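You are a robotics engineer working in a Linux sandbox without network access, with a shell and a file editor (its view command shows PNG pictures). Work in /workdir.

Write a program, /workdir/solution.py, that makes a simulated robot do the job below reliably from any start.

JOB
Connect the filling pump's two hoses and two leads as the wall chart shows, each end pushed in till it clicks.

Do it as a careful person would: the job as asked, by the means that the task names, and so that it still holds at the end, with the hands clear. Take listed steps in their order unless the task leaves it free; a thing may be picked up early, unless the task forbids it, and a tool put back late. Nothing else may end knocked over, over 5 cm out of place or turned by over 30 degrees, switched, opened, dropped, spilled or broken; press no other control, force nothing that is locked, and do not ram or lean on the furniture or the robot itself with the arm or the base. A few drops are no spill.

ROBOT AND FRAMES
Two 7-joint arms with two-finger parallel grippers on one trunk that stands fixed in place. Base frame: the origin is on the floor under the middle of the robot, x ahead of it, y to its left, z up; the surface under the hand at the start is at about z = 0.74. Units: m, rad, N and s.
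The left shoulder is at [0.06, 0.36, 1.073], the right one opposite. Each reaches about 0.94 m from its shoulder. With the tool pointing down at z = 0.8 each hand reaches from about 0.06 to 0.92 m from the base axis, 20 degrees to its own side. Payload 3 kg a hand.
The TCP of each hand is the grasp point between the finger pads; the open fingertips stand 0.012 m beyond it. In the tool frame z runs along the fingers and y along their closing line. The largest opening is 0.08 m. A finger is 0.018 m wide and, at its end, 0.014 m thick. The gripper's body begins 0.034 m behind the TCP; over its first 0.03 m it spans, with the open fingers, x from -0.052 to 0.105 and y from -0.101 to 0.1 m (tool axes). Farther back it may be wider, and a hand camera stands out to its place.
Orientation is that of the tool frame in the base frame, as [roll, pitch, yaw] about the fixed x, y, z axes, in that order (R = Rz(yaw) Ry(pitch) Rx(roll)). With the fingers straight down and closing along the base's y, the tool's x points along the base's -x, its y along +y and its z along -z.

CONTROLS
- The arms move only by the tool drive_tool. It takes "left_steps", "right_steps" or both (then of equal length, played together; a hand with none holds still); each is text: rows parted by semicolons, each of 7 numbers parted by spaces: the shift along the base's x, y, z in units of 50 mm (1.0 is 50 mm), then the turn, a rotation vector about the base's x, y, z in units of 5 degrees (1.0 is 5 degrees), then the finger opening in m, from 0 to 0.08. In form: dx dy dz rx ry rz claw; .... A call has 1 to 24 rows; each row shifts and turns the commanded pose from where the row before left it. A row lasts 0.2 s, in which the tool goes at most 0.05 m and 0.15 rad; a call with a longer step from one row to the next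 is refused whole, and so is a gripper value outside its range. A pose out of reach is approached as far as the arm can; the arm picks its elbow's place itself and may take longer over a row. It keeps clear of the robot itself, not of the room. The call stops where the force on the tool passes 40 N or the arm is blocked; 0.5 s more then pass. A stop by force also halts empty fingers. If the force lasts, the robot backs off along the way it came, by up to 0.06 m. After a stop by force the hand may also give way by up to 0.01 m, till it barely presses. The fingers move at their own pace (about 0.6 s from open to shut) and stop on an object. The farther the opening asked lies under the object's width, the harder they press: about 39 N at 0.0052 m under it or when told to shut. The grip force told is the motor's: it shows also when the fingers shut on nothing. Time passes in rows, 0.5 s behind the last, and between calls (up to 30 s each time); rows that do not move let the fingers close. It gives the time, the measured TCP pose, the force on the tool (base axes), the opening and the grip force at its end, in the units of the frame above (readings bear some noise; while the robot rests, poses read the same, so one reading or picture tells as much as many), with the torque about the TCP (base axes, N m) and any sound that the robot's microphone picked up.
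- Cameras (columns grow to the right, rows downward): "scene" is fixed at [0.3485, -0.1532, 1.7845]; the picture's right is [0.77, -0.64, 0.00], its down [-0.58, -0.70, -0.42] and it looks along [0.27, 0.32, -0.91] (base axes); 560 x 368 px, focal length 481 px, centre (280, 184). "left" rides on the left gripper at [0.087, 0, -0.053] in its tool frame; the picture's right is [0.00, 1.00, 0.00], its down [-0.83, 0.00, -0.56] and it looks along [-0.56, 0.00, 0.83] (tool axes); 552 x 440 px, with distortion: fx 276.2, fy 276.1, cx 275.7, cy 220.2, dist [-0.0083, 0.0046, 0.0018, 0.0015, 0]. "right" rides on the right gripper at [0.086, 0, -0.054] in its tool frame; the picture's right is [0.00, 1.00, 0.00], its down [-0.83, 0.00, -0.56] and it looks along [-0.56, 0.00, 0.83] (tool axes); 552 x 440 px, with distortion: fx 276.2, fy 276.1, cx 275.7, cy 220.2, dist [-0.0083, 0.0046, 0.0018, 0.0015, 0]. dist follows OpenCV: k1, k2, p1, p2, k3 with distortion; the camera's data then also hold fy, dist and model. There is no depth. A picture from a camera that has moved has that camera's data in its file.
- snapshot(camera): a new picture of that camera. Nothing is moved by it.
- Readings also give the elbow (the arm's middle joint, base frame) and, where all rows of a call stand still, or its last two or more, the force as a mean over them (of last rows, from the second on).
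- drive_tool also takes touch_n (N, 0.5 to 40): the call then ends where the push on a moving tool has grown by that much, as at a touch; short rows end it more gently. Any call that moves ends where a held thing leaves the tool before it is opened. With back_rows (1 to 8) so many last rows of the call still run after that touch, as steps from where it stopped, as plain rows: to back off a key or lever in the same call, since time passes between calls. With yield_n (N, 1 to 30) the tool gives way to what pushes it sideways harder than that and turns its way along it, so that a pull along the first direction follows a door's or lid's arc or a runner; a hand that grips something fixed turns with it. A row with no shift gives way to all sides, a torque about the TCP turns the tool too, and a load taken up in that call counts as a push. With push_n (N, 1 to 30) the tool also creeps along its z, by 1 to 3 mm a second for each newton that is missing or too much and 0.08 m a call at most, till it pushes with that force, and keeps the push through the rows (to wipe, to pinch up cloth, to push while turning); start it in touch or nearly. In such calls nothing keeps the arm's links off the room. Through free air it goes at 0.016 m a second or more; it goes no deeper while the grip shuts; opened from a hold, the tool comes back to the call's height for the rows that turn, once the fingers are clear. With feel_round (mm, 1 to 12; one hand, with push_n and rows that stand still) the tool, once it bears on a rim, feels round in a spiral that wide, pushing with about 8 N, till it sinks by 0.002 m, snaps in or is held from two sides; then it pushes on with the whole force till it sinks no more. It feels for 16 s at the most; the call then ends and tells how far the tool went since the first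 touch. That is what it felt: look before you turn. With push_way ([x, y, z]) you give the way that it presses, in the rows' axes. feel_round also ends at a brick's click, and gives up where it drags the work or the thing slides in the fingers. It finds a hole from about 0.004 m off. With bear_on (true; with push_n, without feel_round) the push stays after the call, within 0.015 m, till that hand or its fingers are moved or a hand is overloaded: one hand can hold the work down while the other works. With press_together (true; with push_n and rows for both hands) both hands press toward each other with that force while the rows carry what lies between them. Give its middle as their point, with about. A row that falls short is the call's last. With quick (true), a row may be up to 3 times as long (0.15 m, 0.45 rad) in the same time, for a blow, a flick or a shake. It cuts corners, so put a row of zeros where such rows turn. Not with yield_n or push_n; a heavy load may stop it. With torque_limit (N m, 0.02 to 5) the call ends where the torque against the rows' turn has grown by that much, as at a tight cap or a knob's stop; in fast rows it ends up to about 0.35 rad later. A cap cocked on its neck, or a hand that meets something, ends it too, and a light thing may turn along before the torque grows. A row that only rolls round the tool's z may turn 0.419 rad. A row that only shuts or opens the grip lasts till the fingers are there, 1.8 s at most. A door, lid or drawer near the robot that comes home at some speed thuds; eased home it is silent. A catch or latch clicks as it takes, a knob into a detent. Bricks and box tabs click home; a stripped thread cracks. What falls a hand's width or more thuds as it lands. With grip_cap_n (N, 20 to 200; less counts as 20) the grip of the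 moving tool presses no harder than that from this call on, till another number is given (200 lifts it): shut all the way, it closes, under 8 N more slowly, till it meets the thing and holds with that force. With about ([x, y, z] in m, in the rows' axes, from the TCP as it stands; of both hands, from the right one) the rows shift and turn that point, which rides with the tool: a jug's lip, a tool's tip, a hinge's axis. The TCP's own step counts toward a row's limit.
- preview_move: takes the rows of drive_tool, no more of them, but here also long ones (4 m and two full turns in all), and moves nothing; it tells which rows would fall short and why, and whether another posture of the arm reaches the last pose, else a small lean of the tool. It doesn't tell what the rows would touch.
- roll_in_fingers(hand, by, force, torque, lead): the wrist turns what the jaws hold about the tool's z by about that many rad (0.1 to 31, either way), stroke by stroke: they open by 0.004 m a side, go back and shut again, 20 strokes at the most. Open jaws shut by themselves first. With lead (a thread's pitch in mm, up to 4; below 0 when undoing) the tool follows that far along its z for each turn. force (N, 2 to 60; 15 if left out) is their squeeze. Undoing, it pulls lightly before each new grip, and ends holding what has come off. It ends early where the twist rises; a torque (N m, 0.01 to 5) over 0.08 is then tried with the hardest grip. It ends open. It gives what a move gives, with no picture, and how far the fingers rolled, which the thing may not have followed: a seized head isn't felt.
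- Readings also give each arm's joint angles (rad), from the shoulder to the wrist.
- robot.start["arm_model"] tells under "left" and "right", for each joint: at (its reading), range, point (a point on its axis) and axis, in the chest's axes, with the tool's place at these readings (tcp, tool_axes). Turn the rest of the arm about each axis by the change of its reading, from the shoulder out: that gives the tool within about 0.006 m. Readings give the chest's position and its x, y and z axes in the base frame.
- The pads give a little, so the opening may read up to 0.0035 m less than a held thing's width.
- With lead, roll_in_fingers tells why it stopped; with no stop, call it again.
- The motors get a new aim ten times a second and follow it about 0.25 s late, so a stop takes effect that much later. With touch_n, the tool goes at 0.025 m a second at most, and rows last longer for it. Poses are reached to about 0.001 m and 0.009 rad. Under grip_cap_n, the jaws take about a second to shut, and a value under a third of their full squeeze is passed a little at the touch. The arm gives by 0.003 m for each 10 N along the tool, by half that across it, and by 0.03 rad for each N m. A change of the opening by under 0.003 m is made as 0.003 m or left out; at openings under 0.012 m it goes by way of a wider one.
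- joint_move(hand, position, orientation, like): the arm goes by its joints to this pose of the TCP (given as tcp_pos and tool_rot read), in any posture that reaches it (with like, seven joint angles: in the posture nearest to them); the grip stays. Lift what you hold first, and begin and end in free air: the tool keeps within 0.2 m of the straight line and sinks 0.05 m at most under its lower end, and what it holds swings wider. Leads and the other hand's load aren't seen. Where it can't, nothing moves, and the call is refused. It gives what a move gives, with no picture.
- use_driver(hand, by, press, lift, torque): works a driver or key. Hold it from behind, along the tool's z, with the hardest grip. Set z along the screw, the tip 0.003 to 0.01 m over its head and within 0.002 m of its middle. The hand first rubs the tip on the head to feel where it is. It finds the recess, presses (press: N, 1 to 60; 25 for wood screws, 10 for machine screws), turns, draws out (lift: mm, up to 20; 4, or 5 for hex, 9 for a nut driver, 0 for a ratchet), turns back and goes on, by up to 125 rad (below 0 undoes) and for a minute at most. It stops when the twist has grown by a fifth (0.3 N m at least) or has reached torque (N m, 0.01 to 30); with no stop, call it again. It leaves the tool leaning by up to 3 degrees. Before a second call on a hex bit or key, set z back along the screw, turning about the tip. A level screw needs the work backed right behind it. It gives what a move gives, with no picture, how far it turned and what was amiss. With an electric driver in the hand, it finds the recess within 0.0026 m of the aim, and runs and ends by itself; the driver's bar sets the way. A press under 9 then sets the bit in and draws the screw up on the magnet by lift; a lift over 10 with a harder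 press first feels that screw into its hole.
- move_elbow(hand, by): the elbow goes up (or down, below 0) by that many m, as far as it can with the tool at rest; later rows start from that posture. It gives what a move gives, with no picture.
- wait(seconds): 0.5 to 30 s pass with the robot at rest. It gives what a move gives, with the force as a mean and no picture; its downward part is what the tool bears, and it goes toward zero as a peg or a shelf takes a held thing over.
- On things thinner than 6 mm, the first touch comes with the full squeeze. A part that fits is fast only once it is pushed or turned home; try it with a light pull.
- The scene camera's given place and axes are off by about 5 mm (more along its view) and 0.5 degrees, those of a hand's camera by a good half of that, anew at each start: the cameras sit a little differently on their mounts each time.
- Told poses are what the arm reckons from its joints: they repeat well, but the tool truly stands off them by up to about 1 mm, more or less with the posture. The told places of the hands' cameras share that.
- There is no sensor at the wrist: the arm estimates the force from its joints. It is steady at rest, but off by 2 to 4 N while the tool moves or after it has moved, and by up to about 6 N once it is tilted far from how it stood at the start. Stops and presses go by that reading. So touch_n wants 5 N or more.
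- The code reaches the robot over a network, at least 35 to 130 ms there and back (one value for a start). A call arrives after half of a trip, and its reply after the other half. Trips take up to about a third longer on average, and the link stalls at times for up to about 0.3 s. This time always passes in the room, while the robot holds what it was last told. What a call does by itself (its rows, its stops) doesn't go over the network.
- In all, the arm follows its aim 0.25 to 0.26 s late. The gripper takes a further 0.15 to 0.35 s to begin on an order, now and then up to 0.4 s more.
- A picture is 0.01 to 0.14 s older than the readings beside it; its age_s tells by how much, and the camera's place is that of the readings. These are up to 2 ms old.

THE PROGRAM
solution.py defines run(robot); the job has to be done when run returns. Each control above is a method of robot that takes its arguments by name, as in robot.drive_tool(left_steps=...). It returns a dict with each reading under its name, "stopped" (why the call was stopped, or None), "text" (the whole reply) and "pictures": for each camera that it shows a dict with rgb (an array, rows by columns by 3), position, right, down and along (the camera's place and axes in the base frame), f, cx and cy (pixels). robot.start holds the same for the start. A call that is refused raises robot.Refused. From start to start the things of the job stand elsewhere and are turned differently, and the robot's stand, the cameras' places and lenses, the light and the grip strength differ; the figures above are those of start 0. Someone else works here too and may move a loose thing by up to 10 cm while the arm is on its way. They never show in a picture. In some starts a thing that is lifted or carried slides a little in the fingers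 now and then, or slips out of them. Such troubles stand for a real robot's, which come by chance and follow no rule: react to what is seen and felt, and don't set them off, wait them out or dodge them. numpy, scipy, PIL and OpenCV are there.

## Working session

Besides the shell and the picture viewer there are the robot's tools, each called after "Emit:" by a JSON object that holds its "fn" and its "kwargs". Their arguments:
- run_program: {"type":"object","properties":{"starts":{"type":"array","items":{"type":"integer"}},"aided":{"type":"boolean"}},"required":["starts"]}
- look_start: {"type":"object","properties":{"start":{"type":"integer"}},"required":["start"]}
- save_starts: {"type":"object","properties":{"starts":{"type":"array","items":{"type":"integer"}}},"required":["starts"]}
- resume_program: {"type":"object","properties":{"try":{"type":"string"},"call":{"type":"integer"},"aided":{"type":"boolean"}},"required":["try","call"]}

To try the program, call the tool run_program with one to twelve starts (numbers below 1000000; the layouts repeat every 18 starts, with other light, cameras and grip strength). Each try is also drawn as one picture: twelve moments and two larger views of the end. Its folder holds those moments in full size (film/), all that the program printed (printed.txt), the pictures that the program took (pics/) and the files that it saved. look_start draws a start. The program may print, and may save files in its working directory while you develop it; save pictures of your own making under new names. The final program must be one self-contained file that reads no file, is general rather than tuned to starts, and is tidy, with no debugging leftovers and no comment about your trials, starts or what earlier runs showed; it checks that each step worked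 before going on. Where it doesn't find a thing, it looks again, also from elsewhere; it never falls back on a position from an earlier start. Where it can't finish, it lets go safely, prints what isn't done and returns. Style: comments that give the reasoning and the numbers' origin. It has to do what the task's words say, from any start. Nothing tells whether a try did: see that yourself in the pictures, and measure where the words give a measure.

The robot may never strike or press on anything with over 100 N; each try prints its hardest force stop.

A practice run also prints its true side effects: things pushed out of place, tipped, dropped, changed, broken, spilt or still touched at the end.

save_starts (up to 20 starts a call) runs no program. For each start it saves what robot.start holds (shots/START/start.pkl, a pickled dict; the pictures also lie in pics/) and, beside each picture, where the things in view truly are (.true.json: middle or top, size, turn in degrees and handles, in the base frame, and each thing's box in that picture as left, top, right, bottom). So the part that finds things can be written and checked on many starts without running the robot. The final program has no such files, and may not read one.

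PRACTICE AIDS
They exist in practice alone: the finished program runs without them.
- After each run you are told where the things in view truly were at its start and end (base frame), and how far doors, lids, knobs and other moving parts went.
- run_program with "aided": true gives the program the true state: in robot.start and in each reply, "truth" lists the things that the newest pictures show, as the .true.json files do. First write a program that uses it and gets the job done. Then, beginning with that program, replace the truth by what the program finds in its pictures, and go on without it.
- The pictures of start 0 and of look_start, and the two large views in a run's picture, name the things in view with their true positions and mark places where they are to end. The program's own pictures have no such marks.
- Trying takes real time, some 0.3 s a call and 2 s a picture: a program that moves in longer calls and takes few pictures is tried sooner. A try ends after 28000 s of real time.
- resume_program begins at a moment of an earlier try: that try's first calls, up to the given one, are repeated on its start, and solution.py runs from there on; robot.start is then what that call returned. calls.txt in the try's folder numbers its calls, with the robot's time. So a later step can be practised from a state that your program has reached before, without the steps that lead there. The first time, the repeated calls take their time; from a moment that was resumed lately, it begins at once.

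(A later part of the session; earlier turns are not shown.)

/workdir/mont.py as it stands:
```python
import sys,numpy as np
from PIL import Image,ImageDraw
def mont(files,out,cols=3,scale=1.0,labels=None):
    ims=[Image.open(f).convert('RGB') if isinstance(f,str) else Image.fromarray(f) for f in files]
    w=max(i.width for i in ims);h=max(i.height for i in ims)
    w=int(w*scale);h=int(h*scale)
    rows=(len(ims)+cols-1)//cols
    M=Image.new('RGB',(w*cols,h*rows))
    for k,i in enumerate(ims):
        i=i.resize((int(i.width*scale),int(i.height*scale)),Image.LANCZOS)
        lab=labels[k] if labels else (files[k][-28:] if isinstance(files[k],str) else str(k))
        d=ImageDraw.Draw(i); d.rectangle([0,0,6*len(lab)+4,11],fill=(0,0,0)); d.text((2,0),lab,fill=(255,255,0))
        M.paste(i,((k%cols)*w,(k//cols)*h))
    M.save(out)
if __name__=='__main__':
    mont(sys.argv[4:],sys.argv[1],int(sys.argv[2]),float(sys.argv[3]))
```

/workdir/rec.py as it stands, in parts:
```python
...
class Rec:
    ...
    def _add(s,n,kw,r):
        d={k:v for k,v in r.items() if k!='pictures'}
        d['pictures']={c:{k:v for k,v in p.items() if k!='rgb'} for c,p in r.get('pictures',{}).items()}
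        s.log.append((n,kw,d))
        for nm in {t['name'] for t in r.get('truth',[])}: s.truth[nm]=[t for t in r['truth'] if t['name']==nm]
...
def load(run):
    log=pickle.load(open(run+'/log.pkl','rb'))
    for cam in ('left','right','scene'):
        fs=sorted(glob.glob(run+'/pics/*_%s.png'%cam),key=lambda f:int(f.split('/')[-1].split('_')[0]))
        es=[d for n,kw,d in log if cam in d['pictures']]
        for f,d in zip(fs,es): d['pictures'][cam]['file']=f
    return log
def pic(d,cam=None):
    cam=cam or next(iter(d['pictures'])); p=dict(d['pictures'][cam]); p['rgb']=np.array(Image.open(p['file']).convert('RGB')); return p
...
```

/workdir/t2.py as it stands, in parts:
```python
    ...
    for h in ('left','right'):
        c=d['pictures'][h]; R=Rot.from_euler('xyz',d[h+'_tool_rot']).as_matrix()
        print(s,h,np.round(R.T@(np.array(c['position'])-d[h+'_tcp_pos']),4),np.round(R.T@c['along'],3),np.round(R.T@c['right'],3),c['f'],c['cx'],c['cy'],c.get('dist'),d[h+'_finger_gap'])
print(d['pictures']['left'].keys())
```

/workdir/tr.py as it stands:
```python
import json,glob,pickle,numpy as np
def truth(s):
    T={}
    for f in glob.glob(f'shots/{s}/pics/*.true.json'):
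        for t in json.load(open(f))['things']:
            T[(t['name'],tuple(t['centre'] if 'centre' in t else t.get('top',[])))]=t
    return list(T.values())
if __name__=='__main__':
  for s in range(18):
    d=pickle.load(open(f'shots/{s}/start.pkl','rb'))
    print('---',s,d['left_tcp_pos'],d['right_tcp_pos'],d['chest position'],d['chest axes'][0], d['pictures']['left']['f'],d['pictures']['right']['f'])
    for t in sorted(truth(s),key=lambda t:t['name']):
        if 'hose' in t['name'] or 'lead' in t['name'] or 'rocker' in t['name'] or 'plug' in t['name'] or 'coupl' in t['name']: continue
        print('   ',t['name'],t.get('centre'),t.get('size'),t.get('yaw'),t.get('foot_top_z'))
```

Emit:
{"fn": "run_program", "kwargs": {"starts": [18,19,20,21,22,23,24,25,26], "aided": true}}

```text
start 18: the program ran to its end; ended at 11 s after 18 calls; force stops 0; side effects: none; picture: runs/009_start18/film.png
truly, at the start (base frame, m): blue hose middle [0.507, 0.19, 0.745]; blue coupling middle [0.44, 0.464, 0.748], turned -135.0 degrees; blue coupling middle [0.598, -0.078, 0.749], turned 113.0 degrees; red hose middle [0.561, 0.065, 0.744]; red coupling middle [0.589, 0.346, 0.748], turned -135.0 degrees; red coupling middle [0.535, -0.217, 0.748], turned -66.0 degrees; black lead middle [0.619, 0.238, 0.743]; black plug middle [0.662, 0.422, 0.746], turned 165.0 degrees; black plug middle [0.619, 0.052, 0.747], turned 110.0 degrees; yellow lead middle [0.614, 0.009, 0.743]; yellow plug middle [0.593, 0.2, 0.746], turned 57.0 degrees; yellow plug middle [0.631, -0.182, 0.746], turned 24.0 degrees; nozzle stand middle [0.73, -0.221, 0.853], turned -95.0 degrees; yellow switch box middle [0.742, -0.091, 0.787], turned -90.0 degrees; white supply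 can middle [0.753, 0.441, 0.838], turned -96.0 degrees; power unit middle [0.745, 0.305, 0.785], turned -97.0 degrees
truly, at the end (base frame, m): blue hose middle [0.507, 0.19, 0.745]; blue coupling middle [0.44, 0.464, 0.748], turned -135.0 degrees; blue coupling middle [0.598, -0.078, 0.749], turned 113.0 degrees; red hose middle [0.561, 0.065, 0.744]; red coupling middle [0.589, 0.346, 0.748], turned -135.0 degrees; red coupling middle [0.535, -0.217, 0.748], turned -66.0 degrees; black lead middle [0.619, 0.238, 0.743]; black plug middle [0.662, 0.422, 0.746], turned 165.0 degrees; black plug middle [0.619, 0.052, 0.747], turned 110.0 degrees; yellow lead middle [0.614, 0.009, 0.743]; yellow plug middle [0.593, 0.2, 0.746], turned 57.0 degrees; yellow plug middle [0.631, -0.182, 0.746], turned 24.0 degrees; white supply can middle [0.753, 0.441, 0.838], turned -96.0 degrees; filling pump middle [0.776, 0.105, 0.817], turned -90.0 degrees; yellow switch box middle [0.742, -0.091, 0.787], turned -90.0 degrees; teal balm jar middle [0.531, 0.756, 0.757], turned 170.0 degrees

start 19: the program ran to its end; ended at 10 s after 18 calls; force stops 0; side effects: none; picture: runs/009_start19/film.png
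truly, at the start (base frame, m): blue hose middle [0.457, 0.138, 0.744]; blue coupling middle [0.448, 0.421, 0.748], turned -161.0 degrees; blue coupling middle [0.468, -0.145, 0.748], turned -119.0 degrees; red hose middle [0.576, 0.187, 0.744]; red coupling middle [0.631, 0.465, 0.748], turned -150.0 degrees; red coupling middle [0.521, -0.091, 0.748], turned -36.0 degrees; black lead middle [0.61, 0.149, 0.744]; black plug middle [0.631, 0.336, 0.746], turned 67.0 degrees; black plug middle [0.594, -0.04, 0.746], turned 170.0 degrees; yellow lead middle [0.617, 0.056, 0.744]; yellow plug middle [0.62, 0.247, 0.746], turned -15.0 degrees; yellow plug middle [0.605, -0.134, 0.746], turned 166.0 degrees; yellow switch box middle [0.745, -0.097, 0.787], turned -105.0 degrees; nozzle stand middle [0.731, -0.23, 0.853], turned -90.0 degrees; filling pump middle [0.776, 0.105, 0.817], turned -90.0 degrees; white supply can middle [0.751, 0.427, 0.838], turned -90.0 degrees
truly, at the end (base frame, m): blue hose middle [0.457, 0.138, 0.744]; blue coupling middle [0.448, 0.421, 0.748], turned -161.0 degrees; blue coupling middle [0.468, -0.145, 0.748], turned -119.0 degrees; red hose middle [0.576, 0.187, 0.744]; red coupling middle [0.631, 0.465, 0.748], turned -150.0 degrees; red coupling middle [0.521, -0.091, 0.748], turned -36.0 degrees; black lead middle [0.61, 0.149, 0.744]; black plug middle [0.631, 0.336, 0.746], turned 67.0 degrees; black plug middle [0.594, -0.04, 0.746], turned 170.0 degrees; yellow lead middle [0.617, 0.056, 0.744]; yellow plug middle [0.62, 0.247, 0.746], turned -15.0 degrees; yellow plug middle [0.605, -0.134, 0.746], turned 166.0 degrees; white supply can middle [0.751, 0.427, 0.838], turned -90.0 degrees; filling pump middle [0.776,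 0.105, 0.817], turned -90.0 degrees; yellow switch box middle [0.745, -0.097, 0.787], turned -105.0 degrees; teal balm jar middle [0.531, 0.756, 0.757], turned 170.0 degrees

start 20: the program ran to its end; ended at 11 s after 18 calls; force stops 0; side effects: none; picture: runs/009_start20/film.png
truly, at the start (base frame, m): blue hose middle [0.553, 0.194, 0.744]; blue coupling middle [0.508, 0.472, 0.748], turned -147.0 degrees; blue coupling middle [0.593, -0.086, 0.748], turned 96.0 degrees; red hose middle [0.56, 0.04, 0.745]; red coupling middle [0.63, 0.314, 0.748], turned 85.0 degrees; red coupling middle [0.505, -0.238, 0.748], turned -19.0 degrees; black lead middle [0.589, 0.215, 0.745]; black plug middle [0.614, 0.403, 0.746], turned -13.0 degrees; black plug middle [0.538, 0.035, 0.748], turned 68.0 degrees; yellow lead middle [0.583, -0.017, 0.745]; yellow plug middle [0.517, 0.162, 0.747], turned 118.0 degrees; yellow plug middle [0.631, -0.203, 0.746], turned 20.0 degrees; nozzle stand middle [0.756, -0.217, 0.853], turned -91.0 degrees; yellow switch box middle [0.721, -0.09, 0.787], turned -103.0 degrees; light switch rocker middle [0.833, 0.2, 1.243], turned to 7.0 degrees (shut -7.0, open 7.0); power unit middle [0.755, 0.307, 0.785], turned -88.0 degrees
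truly, at the end (base frame, m): blue hose middle [0.553, 0.194, 0.744]; blue coupling middle [0.508, 0.472, 0.748], turned -147.0 degrees; blue coupling middle [0.593, -0.086, 0.748], turned 96.0 degrees; red hose middle [0.56, 0.04, 0.745]; red coupling middle [0.63, 0.314, 0.748], turned 85.0 degrees; red coupling middle [0.505, -0.238, 0.748], turned -19.0 degrees; black lead middle [0.589, 0.215, 0.745]; black plug middle [0.614, 0.403, 0.746], turned -13.0 degrees; black plug middle [0.538, 0.035, 0.748], turned 68.0 degrees; yellow lead middle [0.583, -0.017, 0.745]; yellow plug middle [0.517, 0.162, 0.747], turned 118.0 degrees; yellow plug middle [0.631, -0.203, 0.746], turned 20.0 degrees; white supply can middle [0.751, 0.434, 0.838], turned -86.0 degrees; filling pump middle [0.776, 0.105, 0.817], turned -90.0 degrees; yellow switch box middle [0.721, -0.09, 0.787], turned -103.0 degrees; teal balm jar middle [0.531, 0.756, 0.757], turned 170.0 degrees
truly, parts that move: light switch rocker turns from -7 (shut) to 7 (open) degrees: 7 at the start, 7 to 7 on the way, 7 at the end

start 21: the program ran to its end; ended at 11 s after 18 calls; force stops 0; side effects: none; picture: runs/009_start21/film.png
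truly, at the start (base frame, m): blue hose middle [0.556, 0.192, 0.744]; blue coupling middle [0.559, 0.475, 0.748], turned -153.0 degrees; blue coupling middle [0.563, -0.091, 0.748], turned -129.0 degrees; red hose middle [0.589, 0.062, 0.744]; red coupling middle [0.583, 0.344, 0.748], turned -150.0 degrees; red coupling middle [0.595, -0.221, 0.748], turned -15.0 degrees; black lead middle [0.526, 0.188, 0.743]; black plug middle [0.525, 0.377, 0.746], turned 56.0 degrees; black plug middle [0.502, 0.001, 0.746], turned 129.0 degrees; yellow lead middle [0.675, 0.002, 0.743]; yellow plug middle [0.687, 0.194, 0.746], turned 30.0 degrees; yellow plug middle [0.663, -0.19, 0.746], turned 66.0 degrees; nozzle stand middle [0.799, -0.178, 0.853], turned -101.0 degrees; yellow switch box middle [0.826, -0.05, 0.787], turned -90.0 degrees; white supply can middle [0.79, 0.488, 0.838], turned -93.0 degrees; filling pump middle [0.806, 0.15, 0.817], turned -89.0 degrees
truly, at the end (base frame, m): blue hose middle [0.556, 0.192, 0.744]; blue coupling middle [0.559, 0.475, 0.748], turned -153.0 degrees; blue coupling middle [0.563, -0.091, 0.748], turned -129.0 degrees; red hose middle [0.589, 0.062, 0.744]; red coupling middle [0.583, 0.344, 0.748], turned -150.0 degrees; red coupling middle [0.595, -0.221, 0.748], turned -15.0 degrees; black lead middle [0.526, 0.188, 0.743]; black plug middle [0.525, 0.377, 0.746], turned 56.0 degrees; black plug middle [0.502, 0.001, 0.746], turned 129.0 degrees; yellow lead middle [0.675, 0.002, 0.743]; yellow plug middle [0.687, 0.194, 0.746], turned 30.0 degrees; yellow plug middle [0.663, -0.19, 0.746], turned 66.0 degrees; white supply can middle [0.79, 0.488, 0.838], turned -93.0 degrees; power unit middle [0.768, 0.346,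 0.785], turned -78.0 degrees; filling pump middle [0.806, 0.15, 0.817], turned -89.0 degrees; yellow switch box middle [0.826, -0.05, 0.787], turned -90.0 degrees

start 22: the program ran to its end; ended at 12 s after 18 calls; force stops 0; side effects: none; picture: runs/009_start22/film.png
truly, at the start (base frame, m): blue hose middle [0.51, 0.172, 0.745]; blue coupling middle [0.538, 0.454, 0.748], turned 90.0 degrees; blue coupling middle [0.486, -0.109, 0.748], turned -35.0 degrees; red hose middle [0.607, 0.012, 0.744]; red coupling middle [0.654, 0.291, 0.748], turned -150.0 degrees; red coupling middle [0.561, -0.267, 0.748], turned -53.0 degrees; black lead middle [0.536, 0.266, 0.743]; black plug middle [0.495, 0.451, 0.746], turned 35.0 degrees; black plug middle [0.592, 0.084, 0.746], turned 49.0 degrees; yellow lead middle [0.568, 0.067, 0.744]; yellow plug middle [0.517, 0.252, 0.746], turned 16.0 degrees; yellow plug middle [0.61, -0.12, 0.747], turned 100.0 degrees; light switch rocker middle [0.834, 0.2, 1.243], turned to 7.0 degrees (shut -7.0, open 7.0); yellow switch box middle [0.776, -0.1, 0.787], turned -90.0 degrees; nozzle stand middle [0.762, -0.231, 0.853], turned -85.0 degrees; filling pump middle [0.752, 0.096, 0.817], turned -92.0 degrees
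truly, at the end (base frame, m): blue hose middle [0.51, 0.172, 0.745]; blue coupling middle [0.538, 0.454, 0.748], turned 90.0 degrees; blue coupling middle [0.486, -0.109, 0.748], turned -35.0 degrees; red hose middle [0.607, 0.012, 0.744]; red coupling middle [0.654, 0.291, 0.748], turned -150.0 degrees; red coupling middle [0.561, -0.267, 0.748], turned -53.0 degrees; black lead middle [0.536, 0.266, 0.743]; black plug middle [0.495, 0.451, 0.746], turned 35.0 degrees; black plug middle [0.592, 0.084, 0.746], turned 49.0 degrees; yellow lead middle [0.568, 0.067, 0.744]; yellow plug middle [0.517, 0.252, 0.746], turned 16.0 degrees; yellow plug middle [0.61, -0.12, 0.747], turned 100.0 degrees; white supply can middle [0.739, 0.438, 0.838], turned -94.0 degrees; filling pump middle [0.752, 0.096, 0.817], turned -92.0 degrees; teal balm jar middle [0.531, 0.756, 0.757], turned 170.0 degrees; power unit middle [0.745, 0.303, 0.785], turned -77.0 degrees
truly, parts that move: light switch rocker turns from -7 (shut) to 7 (open) degrees: 7 at the start, 7 to 7 on the way, 7 at the end

start 23: the program ran to its end; ended at 12 s after 18 calls; force stops 0; side effects: none; picture: runs/009_start23/film.png
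truly, at the start (base frame, m): blue hose middle [0.442, 0.111, 0.744]; blue coupling middle [0.43, 0.394, 0.748], turned -160.0 degrees; blue coupling middle [0.453, -0.172, 0.748], turned -118.0 degrees; red hose middle [0.553, 0.039, 0.744]; red coupling middle [0.523, 0.32, 0.748], turned -151.0 degrees; red coupling middle [0.584, -0.243, 0.748], turned -9.0 degrees; black lead middle [0.569, 0.245, 0.743]; black plug middle [0.55, 0.433, 0.746], turned 44.0 degrees; black plug middle [0.615, 0.061, 0.746], turned 40.0 degrees; yellow lead middle [0.581, -0.004, 0.743]; yellow plug middle [0.548, 0.185, 0.746], turned 52.0 degrees; yellow plug middle [0.621, -0.191, 0.746], turned 87.0 degrees; yellow switch box middle [0.751, -0.08, 0.787], turned -92.0 degrees; nozzle stand middle [0.742, -0.227, 0.853], turned -82.0 degrees; white supply can middle [0.761, 0.448, 0.838], turned -89.0 degrees; filling pump middle [0.776, 0.105, 0.817], turned -90.0 degrees
truly, at the end (base frame, m): blue hose middle [0.442, 0.111, 0.744]; blue coupling middle [0.43, 0.394, 0.748], turned -160.0 degrees; blue coupling middle [0.453, -0.172, 0.748], turned -118.0 degrees; red hose middle [0.553, 0.039, 0.744]; red coupling middle [0.523, 0.32, 0.748], turned -151.0 degrees; red coupling middle [0.584, -0.243, 0.748], turned -9.0 degrees; black lead middle [0.569, 0.245, 0.743]; black plug middle [0.55, 0.433, 0.746], turned 44.0 degrees; black plug middle [0.615, 0.061, 0.746], turned 40.0 degrees; yellow lead middle [0.581, -0.004, 0.743]; yellow plug middle [0.548, 0.185, 0.746], turned 52.0 degrees; yellow plug middle [0.621, -0.191, 0.746], turned 87.0 degrees; white supply can middle [0.761, 0.448, 0.838], turned -89.0 degrees; filling pump middle [0.776, 0.105, 0.817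], turned -90.0 degrees; yellow switch box middle [0.751, -0.08, 0.787], turned -92.0 degrees; teal balm jar middle [0.531, 0.756, 0.757], turned 170.0 degrees

start 24: the program ran to its end; ended at 12 s after 18 calls; force stops 0; side effects: none; picture: runs/009_start24/film.png
truly, at the start (base frame, m): blue hose middle [0.569, 0.209, 0.745]; blue coupling middle [0.506, 0.485, 0.748], turned -150.0 degrees; blue coupling middle [0.634, -0.066, 0.748], turned -121.0 degrees; red hose middle [0.598, 0.264, 0.747]; red coupling middle [0.552, 0.541, 0.748], turned 7.0 degrees; red coupling middle [0.695, 0.0, 0.752], turned -153.0 degrees; black lead middle [0.586, 0.272, 0.743]; black plug middle [0.637, 0.455, 0.746], turned -138.0 degrees; black plug middle [0.534, 0.089, 0.746], turned -66.0 degrees; yellow lead middle [0.681, 0.087, 0.743]; yellow plug middle [0.687, 0.279, 0.746], turned 33.0 degrees; yellow plug middle [0.676, -0.105, 0.746], turned 29.0 degrees; yellow switch box middle [0.801, 0.006, 0.787], turned -83.0 degrees; nozzle stand middle [0.788, -0.125, 0.853], turned -84.0 degrees; white supply can middle [0.747, 0.535, 0.838], turned -86.0 degrees
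truly, at the end (base frame, m): blue hose middle [0.569, 0.209, 0.745]; blue coupling middle [0.506, 0.485, 0.748], turned -150.0 degrees; blue coupling middle [0.634, -0.066, 0.748], turned -121.0 degrees; red hose middle [0.598, 0.264, 0.747]; red coupling middle [0.552, 0.541, 0.748], turned 7.0 degrees; red coupling middle [0.695, 0.0, 0.752], turned -153.0 degrees; black lead middle [0.586, 0.272, 0.743]; black plug middle [0.637, 0.455, 0.746], turned -138.0 degrees; black plug middle [0.534, 0.089, 0.746], turned -66.0 degrees; yellow lead middle [0.681, 0.087, 0.743]; yellow plug middle [0.687, 0.279, 0.746], turned 33.0 degrees; yellow plug middle [0.676, -0.105, 0.746], turned 29.0 degrees; white supply can middle [0.747, 0.535, 0.838], turned -86.0 degrees; power unit middle [0.778, 0.397, 0.785], turned -85.0 degrees; yellow switch box middle [0.801, 0.006, 0.787], turned -83.0 degrees; filling pump middle [0.798, 0.208, 0.817], turned -91.0 degrees

start 25: the program ran to its end; ended at 13 s after 18 calls; force stops 0; side effects: none; picture: runs/009_start25/film.png
truly, at the start (base frame, m): blue hose middle [0.623, 0.177, 0.745]; blue coupling middle [0.589, 0.456, 0.748], turned -166.0 degrees; blue coupling middle [0.691, -0.098, 0.748], turned -41.0 degrees; red hose middle [0.598, 0.032, 0.744]; red coupling middle [0.566, 0.313, 0.748], turned -86.0 degrees; red coupling middle [0.638, -0.249, 0.748], turned -10.0 degrees; black lead middle [0.631, 0.237, 0.744]; black plug middle [0.659, 0.424, 0.746], turned -1.0 degrees; black plug middle [0.581, 0.056, 0.753], turned -156.0 degrees; yellow lead middle [0.659, 0.037, 0.745]; yellow plug middle [0.711, 0.22, 0.746], turned -11.0 degrees; yellow plug middle [0.647, -0.153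, 0.746], turned -174.0 degrees; light switch rocker middle [0.883, 0.2, 1.243], turned to 7.0 degrees (shut -7.0, open 7.0); yellow switch box middle [0.773, -0.092, 0.787], turned -93.0 degrees; nozzle stand middle [0.775, -0.228, 0.853], turned -84.0 degrees; white supply can middle [0.776, 0.438, 0.838], turned -88.0 degrees
truly, at the end (base frame, m): blue hose middle [0.623, 0.177, 0.745]; blue coupling middle [0.589, 0.456, 0.748], turned -166.0 degrees; blue coupling middle [0.691, -0.098, 0.748], turned -41.0 degrees; red hose middle [0.598, 0.032, 0.744]; red coupling middle [0.566, 0.313, 0.748], turned -86.0 degrees; red coupling middle [0.638, -0.249, 0.748], turned -10.0 degrees; black lead middle [0.631, 0.237, 0.744]; black plug middle [0.659, 0.424, 0.746], turned -1.0 degrees; black plug middle [0.581, 0.056, 0.753], turned -156.0 degrees; yellow lead middle [0.659, 0.037, 0.745]; yellow plug middle [0.711, 0.22, 0.746], turned -11.0 degrees; yellow plug middle [0.647, -0.153, 0.746], turned -174.0 degrees; white supply can middle [0.776, 0.438, 0.838], turned -88.0 degrees; filling pump middle [0.785, 0.101, 0.817], turned -92.0 degrees; teal balm jar middle [0.581, 0.756, 0.757], turned 170.0 degrees; yellow switch box middle [0.773, -0.092, 0.787], turned -93.0 degrees
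truly, parts that move: light switch rocker turns from -7 (shut) to 7 (open) degrees: 7 at the start, 7 to 7 on the way, 7 at the end

start 26: the program ran to its end; ended at 12 s after 18 calls; force stops 0; side effects: none; picture: runs/009_start26/film.png
truly, at the start (base frame, m): blue hose middle [0.49, 0.197, 0.744]; blue coupling middle [0.548, 0.473, 0.748], turned -163.0 degrees; blue coupling middle [0.456, -0.084, 0.748], turned -111.0 degrees; red hose middle [0.535, 0.172, 0.746]; red coupling middle [0.434, 0.431, 0.749], turned -146.0 degrees; red coupling middle [0.563, -0.106, 0.749], turned 1.0 degrees; black lead middle [0.567, 0.23, 0.743]; black plug middle [0.571, 0.42, 0.746], turned 23.0 degrees; black plug middle [0.579, 0.041, 0.746], turned -133.0 degrees; yellow lead middle [0.607, -0.019, 0.743]; yellow plug middle [0.599, 0.173, 0.746], turned 33.0 degrees; yellow plug middle [0.616, -0.211, 0.746], turned 63.0 degrees; light switch rocker middle [0.833, 0.2, 1.243], turned to 7.0 degrees (shut -7.0, open 7.0); white supply can middle [0.763, 0.427, 0.838], turned -90.0 degrees; yellow switch box middle [0.738, -0.095, 0.787], turned -85.0 degrees
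truly, at the end (base frame, m): blue hose middle [0.49, 0.197, 0.744]; blue coupling middle [0.548, 0.473, 0.748], turned -163.0 degrees; blue coupling middle [0.456, -0.084, 0.748], turned -111.0 degrees; red hose middle [0.535, 0.172, 0.746]; red coupling middle [0.434, 0.431, 0.749], turned -146.0 degrees; red coupling middle [0.563, -0.106, 0.749], turned 1.0 degrees; black lead middle [0.567, 0.23, 0.743]; black plug middle [0.571, 0.42, 0.746], turned 23.0 degrees; black plug middle [0.579, 0.041, 0.746], turned -133.0 degrees; yellow lead middle [0.607, -0.019, 0.743]; yellow plug middle [0.599, 0.173, 0.746], turned 33.0 degrees; yellow plug middle [0.616, -0.211, 0.746], turned 63.0 degrees; white supply can middle [0.763, 0.427, 0.838], turned -90.0 degrees; filling pump middle [0.776, 0.105, 0.817], turned -90.0 degrees; yellow switch box middle [0.738, -0.095, 0.787], turned -85.0 degrees; teal balm jar middle [0.531, 0.756, 0.757], turned 170.0 degrees
truly, parts that move: light switch rocker turns from -7 (shut) to 7 (open) degrees: 7 at the start, 7 to 7 on the way, 7 at the end
```

```bash
cd /workdir; python3 - <<'E'
from tr import truth
for s in range(18):
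    T={t['name']:t for t in truth(s)}
    rail=[t for n,t in T.items() if 'rocker' in n]
    print(s,rail[0]['centre'][0] if rail else None,[(n[:6],T[n]['centre'][:2],T[n]['yaw']) for n in ('white supply can','power unit','filling pump','yellow switch box','nozzle stand') if n in T])
E
python3 mont.py v/a.png 4 0.75 runs/009_start24/pics/00[2-9]_*.png runs/009_start24/pics/01*_*.png
```

```text
0 0.833 [('fillin', [0.776, 0.105], -90.0), ('yellow', [0.742, -0.091], -90.0), ('nozzle', [0.73, -0.221], -95.0)]
1 None [('white ', [0.751, 0.427], -90.0), ('power ', [0.776, 0.31], -90.0), ('fillin', [0.776, 0.105], -90.0), ('yellow', [0.745, -0.097], -105.0)]
2 0.833 [('fillin', [0.776, 0.105], -90.0), ('yellow', [0.721, -0.09], -103.0), ('nozzle', [0.756, -0.217], -91.0)]
3 0.884 [('fillin', [0.806, 0.15], -89.0), ('yellow', [0.826, -0.05], -90.0), ('nozzle', [0.799, -0.178], -101.0)]
4 None [('white ', [0.739, 0.438], -94.0), ('power ', [0.745, 0.303], -77.0), ('yellow', [0.776, -0.1], -90.0), ('nozzle', [0.762, -0.231], -85.0)]
5 None [('power ', [0.738, 0.308], -95.0), ('fillin', [0.776, 0.105], -90.0), ('yellow', [0.751, -0.08], -92.0), ('nozzle', [0.742, -0.227], -82.0)]
6 None [('white ', [0.747, 0.535], -86.0), ('power ', [0.778, 0.397], -85.0), ('yellow', [0.801, 0.006], -83.0), ('nozzle', [0.788, -0.125], -84.0)]
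7 None [('white ', [0.776, 0.438], -88.0)]
8 None [('white ', [0.764, 0.427], -90.0), ('fillin', [0.776, 0.105], -90.0), ('yellow', [0.738, -0.095], -85.0), ('nozzle', [0.774, -0.224], -90.0)]
9 None [('white ', [0.749, 0.435], -93.0), ('power ', [0.713, 0.294], -88.0), ('yellow', [0.739, -0.083], -92.0), ('nozzle', [0.76, -0.233], -93.0)]
10 0.834 []
11 0.833 [('white ', [0.772, 0.485], -89.0), ('power ', [0.776, 0.36], -90.0), ('fillin', [0.776, 0.155], -90.0)]
12 0.934 []
13 None [('fillin', [0.776, 0.155], -90.0), ('yellow', [0.755, -0.032], -93.0), ('nozzle', [0.757, -0.18], -83.0)]
14 None [('white ', [0.745, 0.443], -95.0), ('fillin', [0.776, 0.105], -90.0), ('yellow', [0.776, -0.1], -90.0), ('nozzle', [0.777, -0.222], -90.0)]
15 0.884 []
16 0.834 [('white ', [0.768, 0.437], -92.0), ('power ', [0.749, 0.312], -92.0), ('nozzle', [0.706, -0.219], -88.0)]
17 None [('white ', [0.742, 0.438], -83.0), ('power ', [0.728, 0.294], -85.0), ('yellow', [0.717, -0.08], -88.0), ('nozzle', [0.759, -0.223], -84.0)]
```

View /workdir/v/a.png

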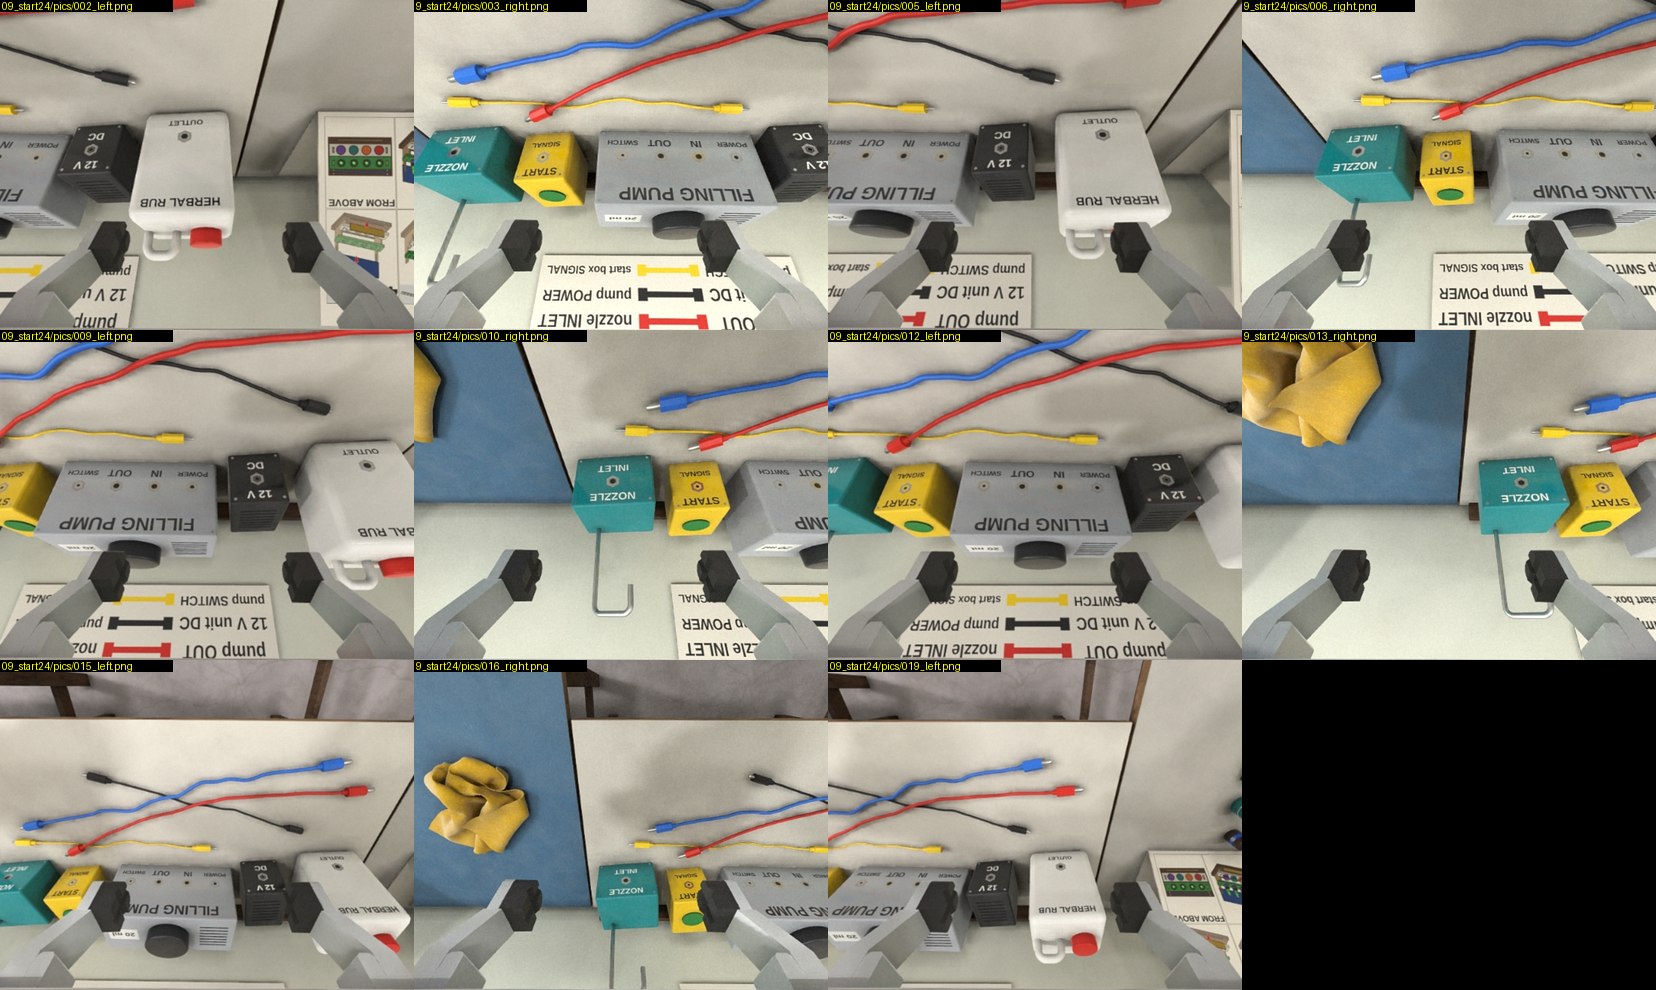

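```bash
cd /workdir; cat runs/009_start24/calls.txt | tr '\n' ';'; mkdir -p parts; cat > parts/a_view.py <<'E'
import cv2
import numpy as np
from scipy import ndimage
from scipy.optimize import minimize
from scipy.spatial.transform import Rotation

X, Y, Z = np.eye(3)
BENCH_Z = 0.740
SOCKET_Z = BENCH_Z + 0.050

class View:
    """A hand camera's picture, with the camera's place corrected by `offset` (camera axes)."""

    def __init__(self, picture, offset=np.zeros(3)):
        self.rgb = picture["rgb"].astype(np.float32)
        self.axes = np.array([picture["right"], picture["down"], picture["along"]], float)
        self.origin = np.array(picture["position"], float) + offset @ self.axes
        self.focal = np.array([picture["f"], picture.get("fy", picture["f"])])
        self.centre = np.array([picture["cx"], picture["cy"]])
        self.dist = np.array(picture.get("dist", np.zeros(5)), float)

    def project(self, points):
        """Pixel (column, row) of each point; points behind the camera fall far outside."""
        local = (np.asarray(points) - self.origin) @ self.axes.T
        x, y = np.moveaxis(local[..., :2] / np.maximum(local[..., 2:], 1e-3), -1, 0).clip(-2, 2)
        k1, k2, p1, p2, k3 = self.dist
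        r = x * x + y * y
        s = 1 + r * (k1 + r * (k2 + r * k3))
        bent = [x * s + 2 * p1 * x * y + p2 * (r + 2 * x * x), y * s + p1 * (r + 2 * y * y) + 2 * p2 * x * y]
        return np.stack(bent, -1) * self.focal + self.centre

    def sample(self, image, points):
        """The image's values at a two-dimensional array of points in the room."""
        uv = self.project(points).astype(np.float32)
        return cv2.remap(image, uv[..., 0], uv[..., 1], cv2.INTER_LINEAR, borderMode=cv2.BORDER_REPLICATE)

    def shows(self, points, last_row=FINGER_ROW if False else 292):
        u, v = np.moveaxis(self.project(points), -1, 0)
        return (u > 3) & (u < self.rgb.shape[1] - 4) & (v > 3) & (v < last_row)
E
cat > t3.py <<'E'
exec(open('parts/a_view.py').read())
import rec,sys
from mont import mont
np.set_printoptions(precision=2,suppress=True,linewidth=170)
def crossing(profile):
    """where a profile falls from its light start to its dark end"""
    lo,hi=np.median(profile[-4:]),np.median(profile[:4])
    return np.clip((profile-lo)/(hi-lo),-.2,1.2).sum()-.5
def pad_corners(views):
    grey=np.max([cv2.GaussianBlur(v.rgb.mean(2),(0,0),.6)/np.median(v.rgb) for v in views],0)
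    out=[]
    for sg,c0 in((-1,155),(1,396)):
        rows=np.arange(286,320)
        prof=grey[rows,c0-5:c0+6].mean(1)
        k=rows[np.argmin(np.diff(prof))]
        tip=k-5+crossing(grey[k-5:k+7,c0-5:c0+6].mean(1))
        cols=[]
        for r in range(int(tip)+10,int(tip)+30):
            line=grey[r,c0::sg][:50][::-1]
            j=np.argmin(np.diff(line[8:-6]))+8
            cols.append((r,c0+sg*(49-(j-4+crossing(line[j-4:j+6])))))
        r,c=np.array(cols).T; a=np.polyfit(r-tip,c,1)
        out.append((np.polyval(a,20),tip,a[0]))
    return np.array(out),grey
ims=[]
for s in range(18,27):
    log=rec.load(f'runs/009_start{s}')
    for h in('left','right'):
        es=[d for n,k,d in log[1:] if h in d['pictures']]
        vs=[View(rec.pic(d,h)) for d in es]
        c,g=pad_corners(vs[:4])
        d=log[1][2]; R=Rotation.from_euler('xyz',d[h+'_tool_rot']).as_matrix()
        told=R.T@(vs[0].origin-d[h+'_tcp_pos']); ax=vs[0].axes@R
        print(s,h[0],c.ravel(),'mid %.2f sep %.2f row %.2f'%(c[:,0].mean(),c[1,0]-c[0,0],c[:,1].mean()),'told',ax@(told-[.0863,0,-.054])*1e3,'rot',np.degrees([ax[2,1],np.arcsin(-ax[2,0])-np.arcsin(.5625),ax[0,0]]),d[h+'_finger_gap'])
        if h=='left': ims.append(np.repeat(np.clip(g[270:390,80:470]*200,0,255).astype(np.uint8)[...,None],3,2))
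mont(ims,'v/a.png',3,1)
print(log[2][2].keys())
E
python3 t3.py
```

```text
1 2.1 s drive_tool;2 2.2 s snapshot;3 2.2 s snapshot;4 4.2 s drive_tool;5 4.2 s snapshot;6 4.3 s snapshot;7 6.2 s drive_tool;8 6.2 s snapshot;9 6.3 s snapshot;10 7.6 s drive_tool;11 7.7 s snapshot;12 7.7 s snapshot;13 9.9 s drive_tool;14 9.9 s snapshot;15 10.0 s snapshot;16 11.6 s drive_tool;17 11.6 s snapshot;18 11.7 s snapshot;18 l [122.47 291.4   -0.56 427.74 293.24   0.53] mid 275.11 sep 305.27 row 292.32 told [ 0.37 -0.51 -0.28] rot [ 0.05 -0.11 -0.04] 0.08
18 r [130.84 304.54  -0.51 428.47 305.39   0.52] mid 279.65 sep 297.63 row 304.96 told [-0.55 -0.76 -0.5 ] rot [ 0.11 -0.06 -0.  ] 0.08
19 l [125.41 301.58  -0.52 425.38 302.22   0.53] mid 275.39 sep 299.98 row 301.90 told [-0.38 -0.26 -0.24] rot [-0.01  0.03 -0.06] 0.08
19 r [125.69 301.18  -0.52 417.61 302.28  -2.12] mid 271.65 sep 291.93 row 301.73 told [-0.69 -0.08 -0.73] rot [0.08 0.06 0.01] 0.08
20 l [127.59 298.84  -0.51 425.95 298.76   0.53] mid 276.77 sep 298.37 row 298.80 told [ 0.21 -0.8   0.62] rot [ 0.24 -0.09  0.11] 0.08
20 r [122.92 303.97  -0.52 424.94 303.75   0.51] mid 273.93 sep 302.02 row 303.86 told [-0.55 -0.27  0.53] rot [ 0.27 -0.05  0.15] 0.08
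21 l [123.36 290.44  -0.55 425.92 289.84   0.55] mid 274.64 sep 302.56 row 290.14 told [ 0.55 -0.83  0.36] rot [ 0.17 -0.12  0.08] 0.0799
21 r [121.23 301.14  -0.53 425.34 300.17   0.53] mid 273.28 sep 304.12 row 300.65 told [-0.78 -0.79 -0.36] rot [ 0.1 -0.1  0.1] 0.0799
22 l [120.01 302.39  -0.54 429.73 302.68   0.54] mid 274.87 sep 309.71 row 302.53 told [-0.42 -0.34 -0.36] rot [ 0.13 -0.1   0.04] 0.08
22 r [132.09 308.69   2.17 418.89 307.75   0.49] mid 275.49 sep 286.80 row 308.22 told [-1.15  0.08  0.32] rot [ 0.08 -0.05 -0.01] 0.08
23 l [120.9  309.35  -0.52 417.36 308.31   0.5 ] mid 269.13 sep 296.46 row 308.83 told [-0.17 -0.06 -0.09] rot [-0.05  0.01 -0.13] 0.0799
23 r [120.6  305.25  -0.52 428.41 305.1    0.52] mid 274.51 sep 307.81 row 305.18 told [-0.58  0.23  0.77] rot [-0.03 -0.05 -0.06] 0.0799
24 l [125.74 294.97  -0.54 422.59 295.91   0.51] mid 274.17 sep 296.86 row 295.44 told [-0.06 -0.23 -0.16] rot [-0.11  0.03 -0.09] 0.08
24 r [122.1  292.89  -0.58 425.06 293.4    0.54] mid 273.58 sep 302.95 row 293.15 told [-0.86 -0.08 -0.31] rot [-0.07 -0.07 -0.01] 0.08
25 l [122.97 298.96  -0.54 432.8  300.35   0.55] mid 277.89 sep 309.83 row 299.66 told [-0.15  0.09 -0.24] rot [ 0.12 -0.03  0.15] 0.0801
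25 r [130.92 296.32  -0.48 417.76 295.37   0.51] mid 274.34 sep 286.84 row 295.84 told [-0.88 -0.62  0.52] rot [0.02 0.08 0.08] 0.0801
26 l [139.44 306.22   0.29 422.33 304.38  -1.99] mid 280.88 sep 282.89 row 305.30 told [0.37 0.01 0.03] rot [ 0.   -0.02 -0.03] 0.0801
26 r [123.6  307.83   0.9  434.01 308.51   0.52] mid 278.80 sep 310.41 row 308.17 told [ 0.03 -0.53 -0.69] rot [ 0.03 -0.04 -0.05] 0.0801
dict_keys(['stopped', 'text', 'taken', 'truth', 'pictures'])
```

```bash
cd /workdir; sed -i 's/last_row=FINGER_ROW if False else 292/last_row=285/' parts/a_view.py; cat > parts/b_calib.py <<'E'

def edge_from_dark(profile):
    """Sub-pixel index at which a profile that begins on a black pad turns light."""
    dark = np.median(profile[:4])
    first = int(np.argmax(profile > 1.4 * dark + 0.03))
    window = profile[max(first - 4, 0):first + 5]
    if first < 4 or len(window) < 9:
        return np.nan
    return first - 4.5 + np.clip((window[-3:].mean() - window) / (window[-3:].mean() - dark), -0.2, 1.2).sum()


PAD_ROW, PAD_SPAN, PAD_DEPTH = 301.5, 302.0, 0.098

def camera_offset(views):
    # Taking the lightest of several pictures leaves only the pads dark, whatever lay behind them.
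    grey = np.max([cv2.GaussianBlur(v.rgb.mean(2), (0, 0), 0.6) / np.median(v.rgb) for v in views], 0)
    marks = []
    for column, outward in ((154, -1), (397, 1)):
        tip = 325 - edge_from_dark(grey[325:275:-1, column - 4:column + 5].mean(1))
        if np.isnan(tip):
            return None
        rows = np.arange(10, 31) + int(tip)
        sides = [column + outward * edge_from_dark(grey[row, column::outward][:55]) for row in rows]
        # The pad's outer edge slants by 0.53 px a row; it is read 20 rows from the tip.
        marks.append((np.nanmedian(sides - outward * 0.53 * (rows - tip - 20)), tip))
    (u0, v0), (u1, v1) = marks
    view = views[0]
    seen = (np.array([u0 + u1, v0 + v1]) / 2 - view.centre) / view.focal
    ideal = np.array([0, (PAD_ROW - view.centre[1]) / view.focal[1], 1])
    offset = PAD_DEPTH * (ideal - np.append(seen, 1) * PAD_SPAN / (u1 - u0))
    return offset, marks
E
cat > parts/c_sock.py <<'E'

RING = np.array([[0, np.cos(a), np.sin(a)] for a in np.arange(12) * np.pi / 6])

def log_grey(view, blur):
    return np.log(cv2.GaussianBlur(view.rgb.mean(2), (0, 0), blur) + 4)

def hole_score(view, grey, points, radius=0.0062):
    """How much darker each point is than the nut that would ring a socket there."""
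    ring = np.sort([view.sample(grey, points + radius * r) for r in RING], 0)
    return ring[1] - view.sample(grey, points)

def find_holes(views, step=0.0015):
    xs, ys = np.arange(0.56, 0.90, step), np.arange(-0.42, 0.72, step)
    grid = np.stack(np.meshgrid(xs, ys, SOCKET_Z, indexing="ij"), -1)[:, :, 0]
    total, weight = np.zeros(grid.shape[:2]), np.zeros(grid.shape[:2])
    for view in views:
        near = np.abs(ys - view.origin[1]) < 0.2
        points = grid[:, near]
        score = hole_score(view, log_grey(view, 0.7), points)
        score = ndimage.maximum_filter(score, (5, 3)) * 0.7 + score * 0.3
        seen = view.shows(points)
        total[:, near] += seen * np.clip(score, 0, 0.6)
        weight[:, near] += seen
    score = ndimage.gaussian_filter(total / np.maximum(weight, 2), 0.8)
    peaks = np.argwhere((score == ndimage.maximum_filter(score, 11)) & (score > 0.08))
    return sorted(((grid[i, j], score[i, j]) for i, j in peaks), key=lambda h: -h[1]), score
E
cat > t3.py <<'E'
for f in('a_view','b_calib','c_sock'): exec(open(f'parts/{f}.py').read())
import rec,sys,time
from mont import mont
np.set_printoptions(precision=2,suppress=True,linewidth=170)
def socks(T):
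    out={}
    for n,offs in(('white supply can',[0]),('power unit',[0]),('filling pump',[.087,.029,-.029,-.087]),('yellow switch box',[0]),('nozzle stand',[0])):
        t=T[n]; a=np.radians(t['yaw']+90); nn=np.array([np.cos(a),np.sin(a),0]); l=np.array([-nn[1],nn[0],0])
        for o in offs:
            p=np.array(t['centre'])-.055*nn+o*l; p[2]=.79; out[n[:3]+str(o)]=p
    return out
ims=[]
for s in range(18,27):
    log=rec.load(f'runs/009_start{s}'); V=[]
    T={t['name']:t for n,k,d in log for t in d.get('truth',[])}
    for h in('left','right'):
        ps=[rec.pic(d,h) for n,k,d in log[1:] if h in d['pictures']][:4]
        off,m=camera_offset([View(p) for p in ps]); V+=[View(p,off) for p in ps]
        print(s,h[0],off*1e3,np.ravel(m),end=' ')
    t0=time.time(); H,sc=find_holes(V); print('%.1fs'%(time.time()-t0))
    used=set()
    for n,p in socks(T).items():
        i=np.argmin([np.linalg.norm(q-p) for q,_ in H]); used.add(i); print('  (%.0f %.0f) %.2f'%(*((H[i][0]-p)[:2]*1e3),H[i][1]),end='')
    print('  false',[('%.2f'%H[i][1],'%.2f %.2f'%tuple(H[i][0][:2])) for i in range(len(H)) if i not in used][:4])
E
python3 t3.py
```

```text
18 l [0.19 3.31 0.93] [122.71 292.24 427.61 293.48] 18 r [-1.44 -1.74 -1.42] [130.84 304.64 428.54 305.73] 1.1s
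  (-2 2) 0.59  (-1 2) 0.55  (-2 2) 0.59  (-1 1) 0.59  (-2 1) 0.60  (-2 0) 0.49  (-1 1) 0.58  (-1 0) 0.60  false [('0.40', '0.71 -0.21'), ('0.29', '0.66 -0.27'), ('0.29', '0.57 -0.27'), ('0.29', '0.58 -0.27')]
19 l [ 0.09 -0.37 -0.63] [125.4  301.72 425.47 302.31] 19 r [ 2.98 -4.26 -6.06] [125.59 301.45 410.01 314.69] 1.1s
  (2 -1) 0.60  (2 -1) 0.44  (2 -1) 0.30  (2 -2) 0.30  (-11 4) 0.45  (2 -3) 0.15  (-10 3) 0.55  (-11 5) 0.60  false [('0.44', '0.71 0.02'), ('0.35', '0.70 -0.23'), ('0.30', '0.71 0.14'), ('0.30', '0.71 0.20')]
20 l [-0.37  0.58 -1.2 ] [127.55 298.85 425.91 298.98] 20 r [ 0.66 -0.93  0.07] [122.74 304.4  424.96 303.95] 1.1s
  (0 -1) 0.59  (-2 -2) 0.56  (-2 -1) 0.57  (-2 -0) 0.59  (-2 1) 0.58  (-2 0) 0.41  (-1 1) 0.48  (-2 0) 0.59  false [('0.39', '0.74 -0.21'), ('0.29', '0.56 -0.27'), ('0.27', '0.56 -0.30'), ('0.27', '0.60 -0.27')]
21 l [0.33 4.15 0.01] [123.75 289.85 425.78 289.75] 21 r [0.84 0.4  0.57] [121.44 301.58 425.2  300.1 ] 1.1s
  (-1 -0) 0.60  (0 -2) 0.57  (-0 -1) 0.59  (-0 -1) 0.59  (-1 -0) 0.59  (-2 -1) 0.44  (-1 -2) 0.44  (-1 -2) 0.60  false [('0.29', '0.73 0.55'), ('0.29', '0.88 0.20'), ('0.28', '0.75 -0.24'), ('0.26', '0.79 0.57')]
22 l [0.29 0.25 2.38] [120.11 302.71 429.62 302.89] 22 r [-1.12 -6.87 -7.43] [138.27 319.79 418.99 307.73] 1.1s
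  (0 -2) 0.60  (-1 -1) 0.43  (-4 -2) 0.40  (-9 -7) 0.39  (-10 -6) 0.45  (-9 -6) 0.44  (-10 -6) 0.59  (-11 -6) 0.60  false [('0.30', '0.75 -0.11'), ('0.29', '0.67 -0.28'), ('0.29', '0.66 -0.28'), ('0.29', '0.71 -0.30')]
23 l [ 2.36 -3.22 -1.83] [120.95 309.48 417.41 308.34] 23 r [ 0.42 -0.8   1.87] [120.56 305.36 428.44 305.39] 1.0s
  (1 -3) 0.60  (-0 -2) 0.56  (-1 -1) 0.59  (-1 -2) 0.59  (-1 -1) 0.59  (1 -1) 0.55  (0 -1) 0.59  (1 -1) 0.60  false [('0.30', '0.65 -0.27'), ('0.29', '0.67 -0.27'), ('0.29', '0.89 0.09'), ('0.29', '0.72 -0.30')]
24 l [ 0.54  1.73 -1.75] [125.86 294.77 422.57 295.81] 24 r [0.71 3.05 0.18] [122.42 292.92 424.96 293.13] 1.1s
  (1 -0) 0.60  (0 -1) 0.58  (1 -0) 0.59  (2 1) 0.59  (2 0) 0.59  (0 -0) 0.54  (1 -2) 0.58  (1 -3) 0.60  false [('0.32', '0.79 -0.01'), ('0.29', '0.87 0.29'), ('0.29', '0.69 0.59'), ('0.29', '0.65 0.59')]
25 l [-0.74  1.3   2.41] [123.03 299.02 432.65 300.6 ] 25 r [ 0.48  0.57 -5.15] [130.97 296.33 417.88 295.51] 1.1s
  (-1 0) 0.60  (-1 1) 0.59  (-1 1) 0.60  (-0 0) 0.60  (-1 -0) 0.60  (-0 1) 0.59  (1 -1) 0.59  (0 -0) 0.60  false [('0.47', '0.89 0.09'), ('0.34', '0.69 -0.09'), ('0.33', '0.76 -0.24'), ('0.33', '0.90 0.18')]
26 l [ 2.25  0.03 10.18] [100.12 317.05 437.11 304.57] 26 r [ 0.18 -0.89  4.74] [116.48 307.92 433.83 308.6 ] 1.0s
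  (-3 1) 0.57  (-2 1) 0.48  (-2 2) 0.57  (-2 3) 0.55  (-4 1) 0.57  (-2 2) 0.49  (-2 1) 0.57  (-3 1) 0.60  false [('0.41', '0.76 -0.22'), ('0.31', '0.88 0.09'), ('0.29', '0.75 -0.30'), ('0.29', '0.70 -0.27')]
```

```bash
cd /workdir; cat > t4.py <<'E'
for f in('a_view','b_calib','c_sock'): exec(open(f'parts/{f}.py').read())
import rec
from mont import mont
ims=[];lab=[]
for s,h in((19,'right'),(22,'right'),(26,'left'),(25,'right')):
    log=rec.load(f'runs/009_start{s}')
    ps=[rec.pic(d,h) for n,k,d in log[1:] if h in d['pictures']]
    for p in ps[:6]:
        im=p['rgb'].astype(float); im=np.clip(im/np.median(im)*170,0,255).astype(np.uint8)
        ims.append(np.hstack([im[275:385,95:185],im[275:385,367:457]])); lab.append(f'{s}{h}')
mont(ims,'v/a.png',6,1.5,lab)
E
python3 t4.py
```

```text
(no output)
```

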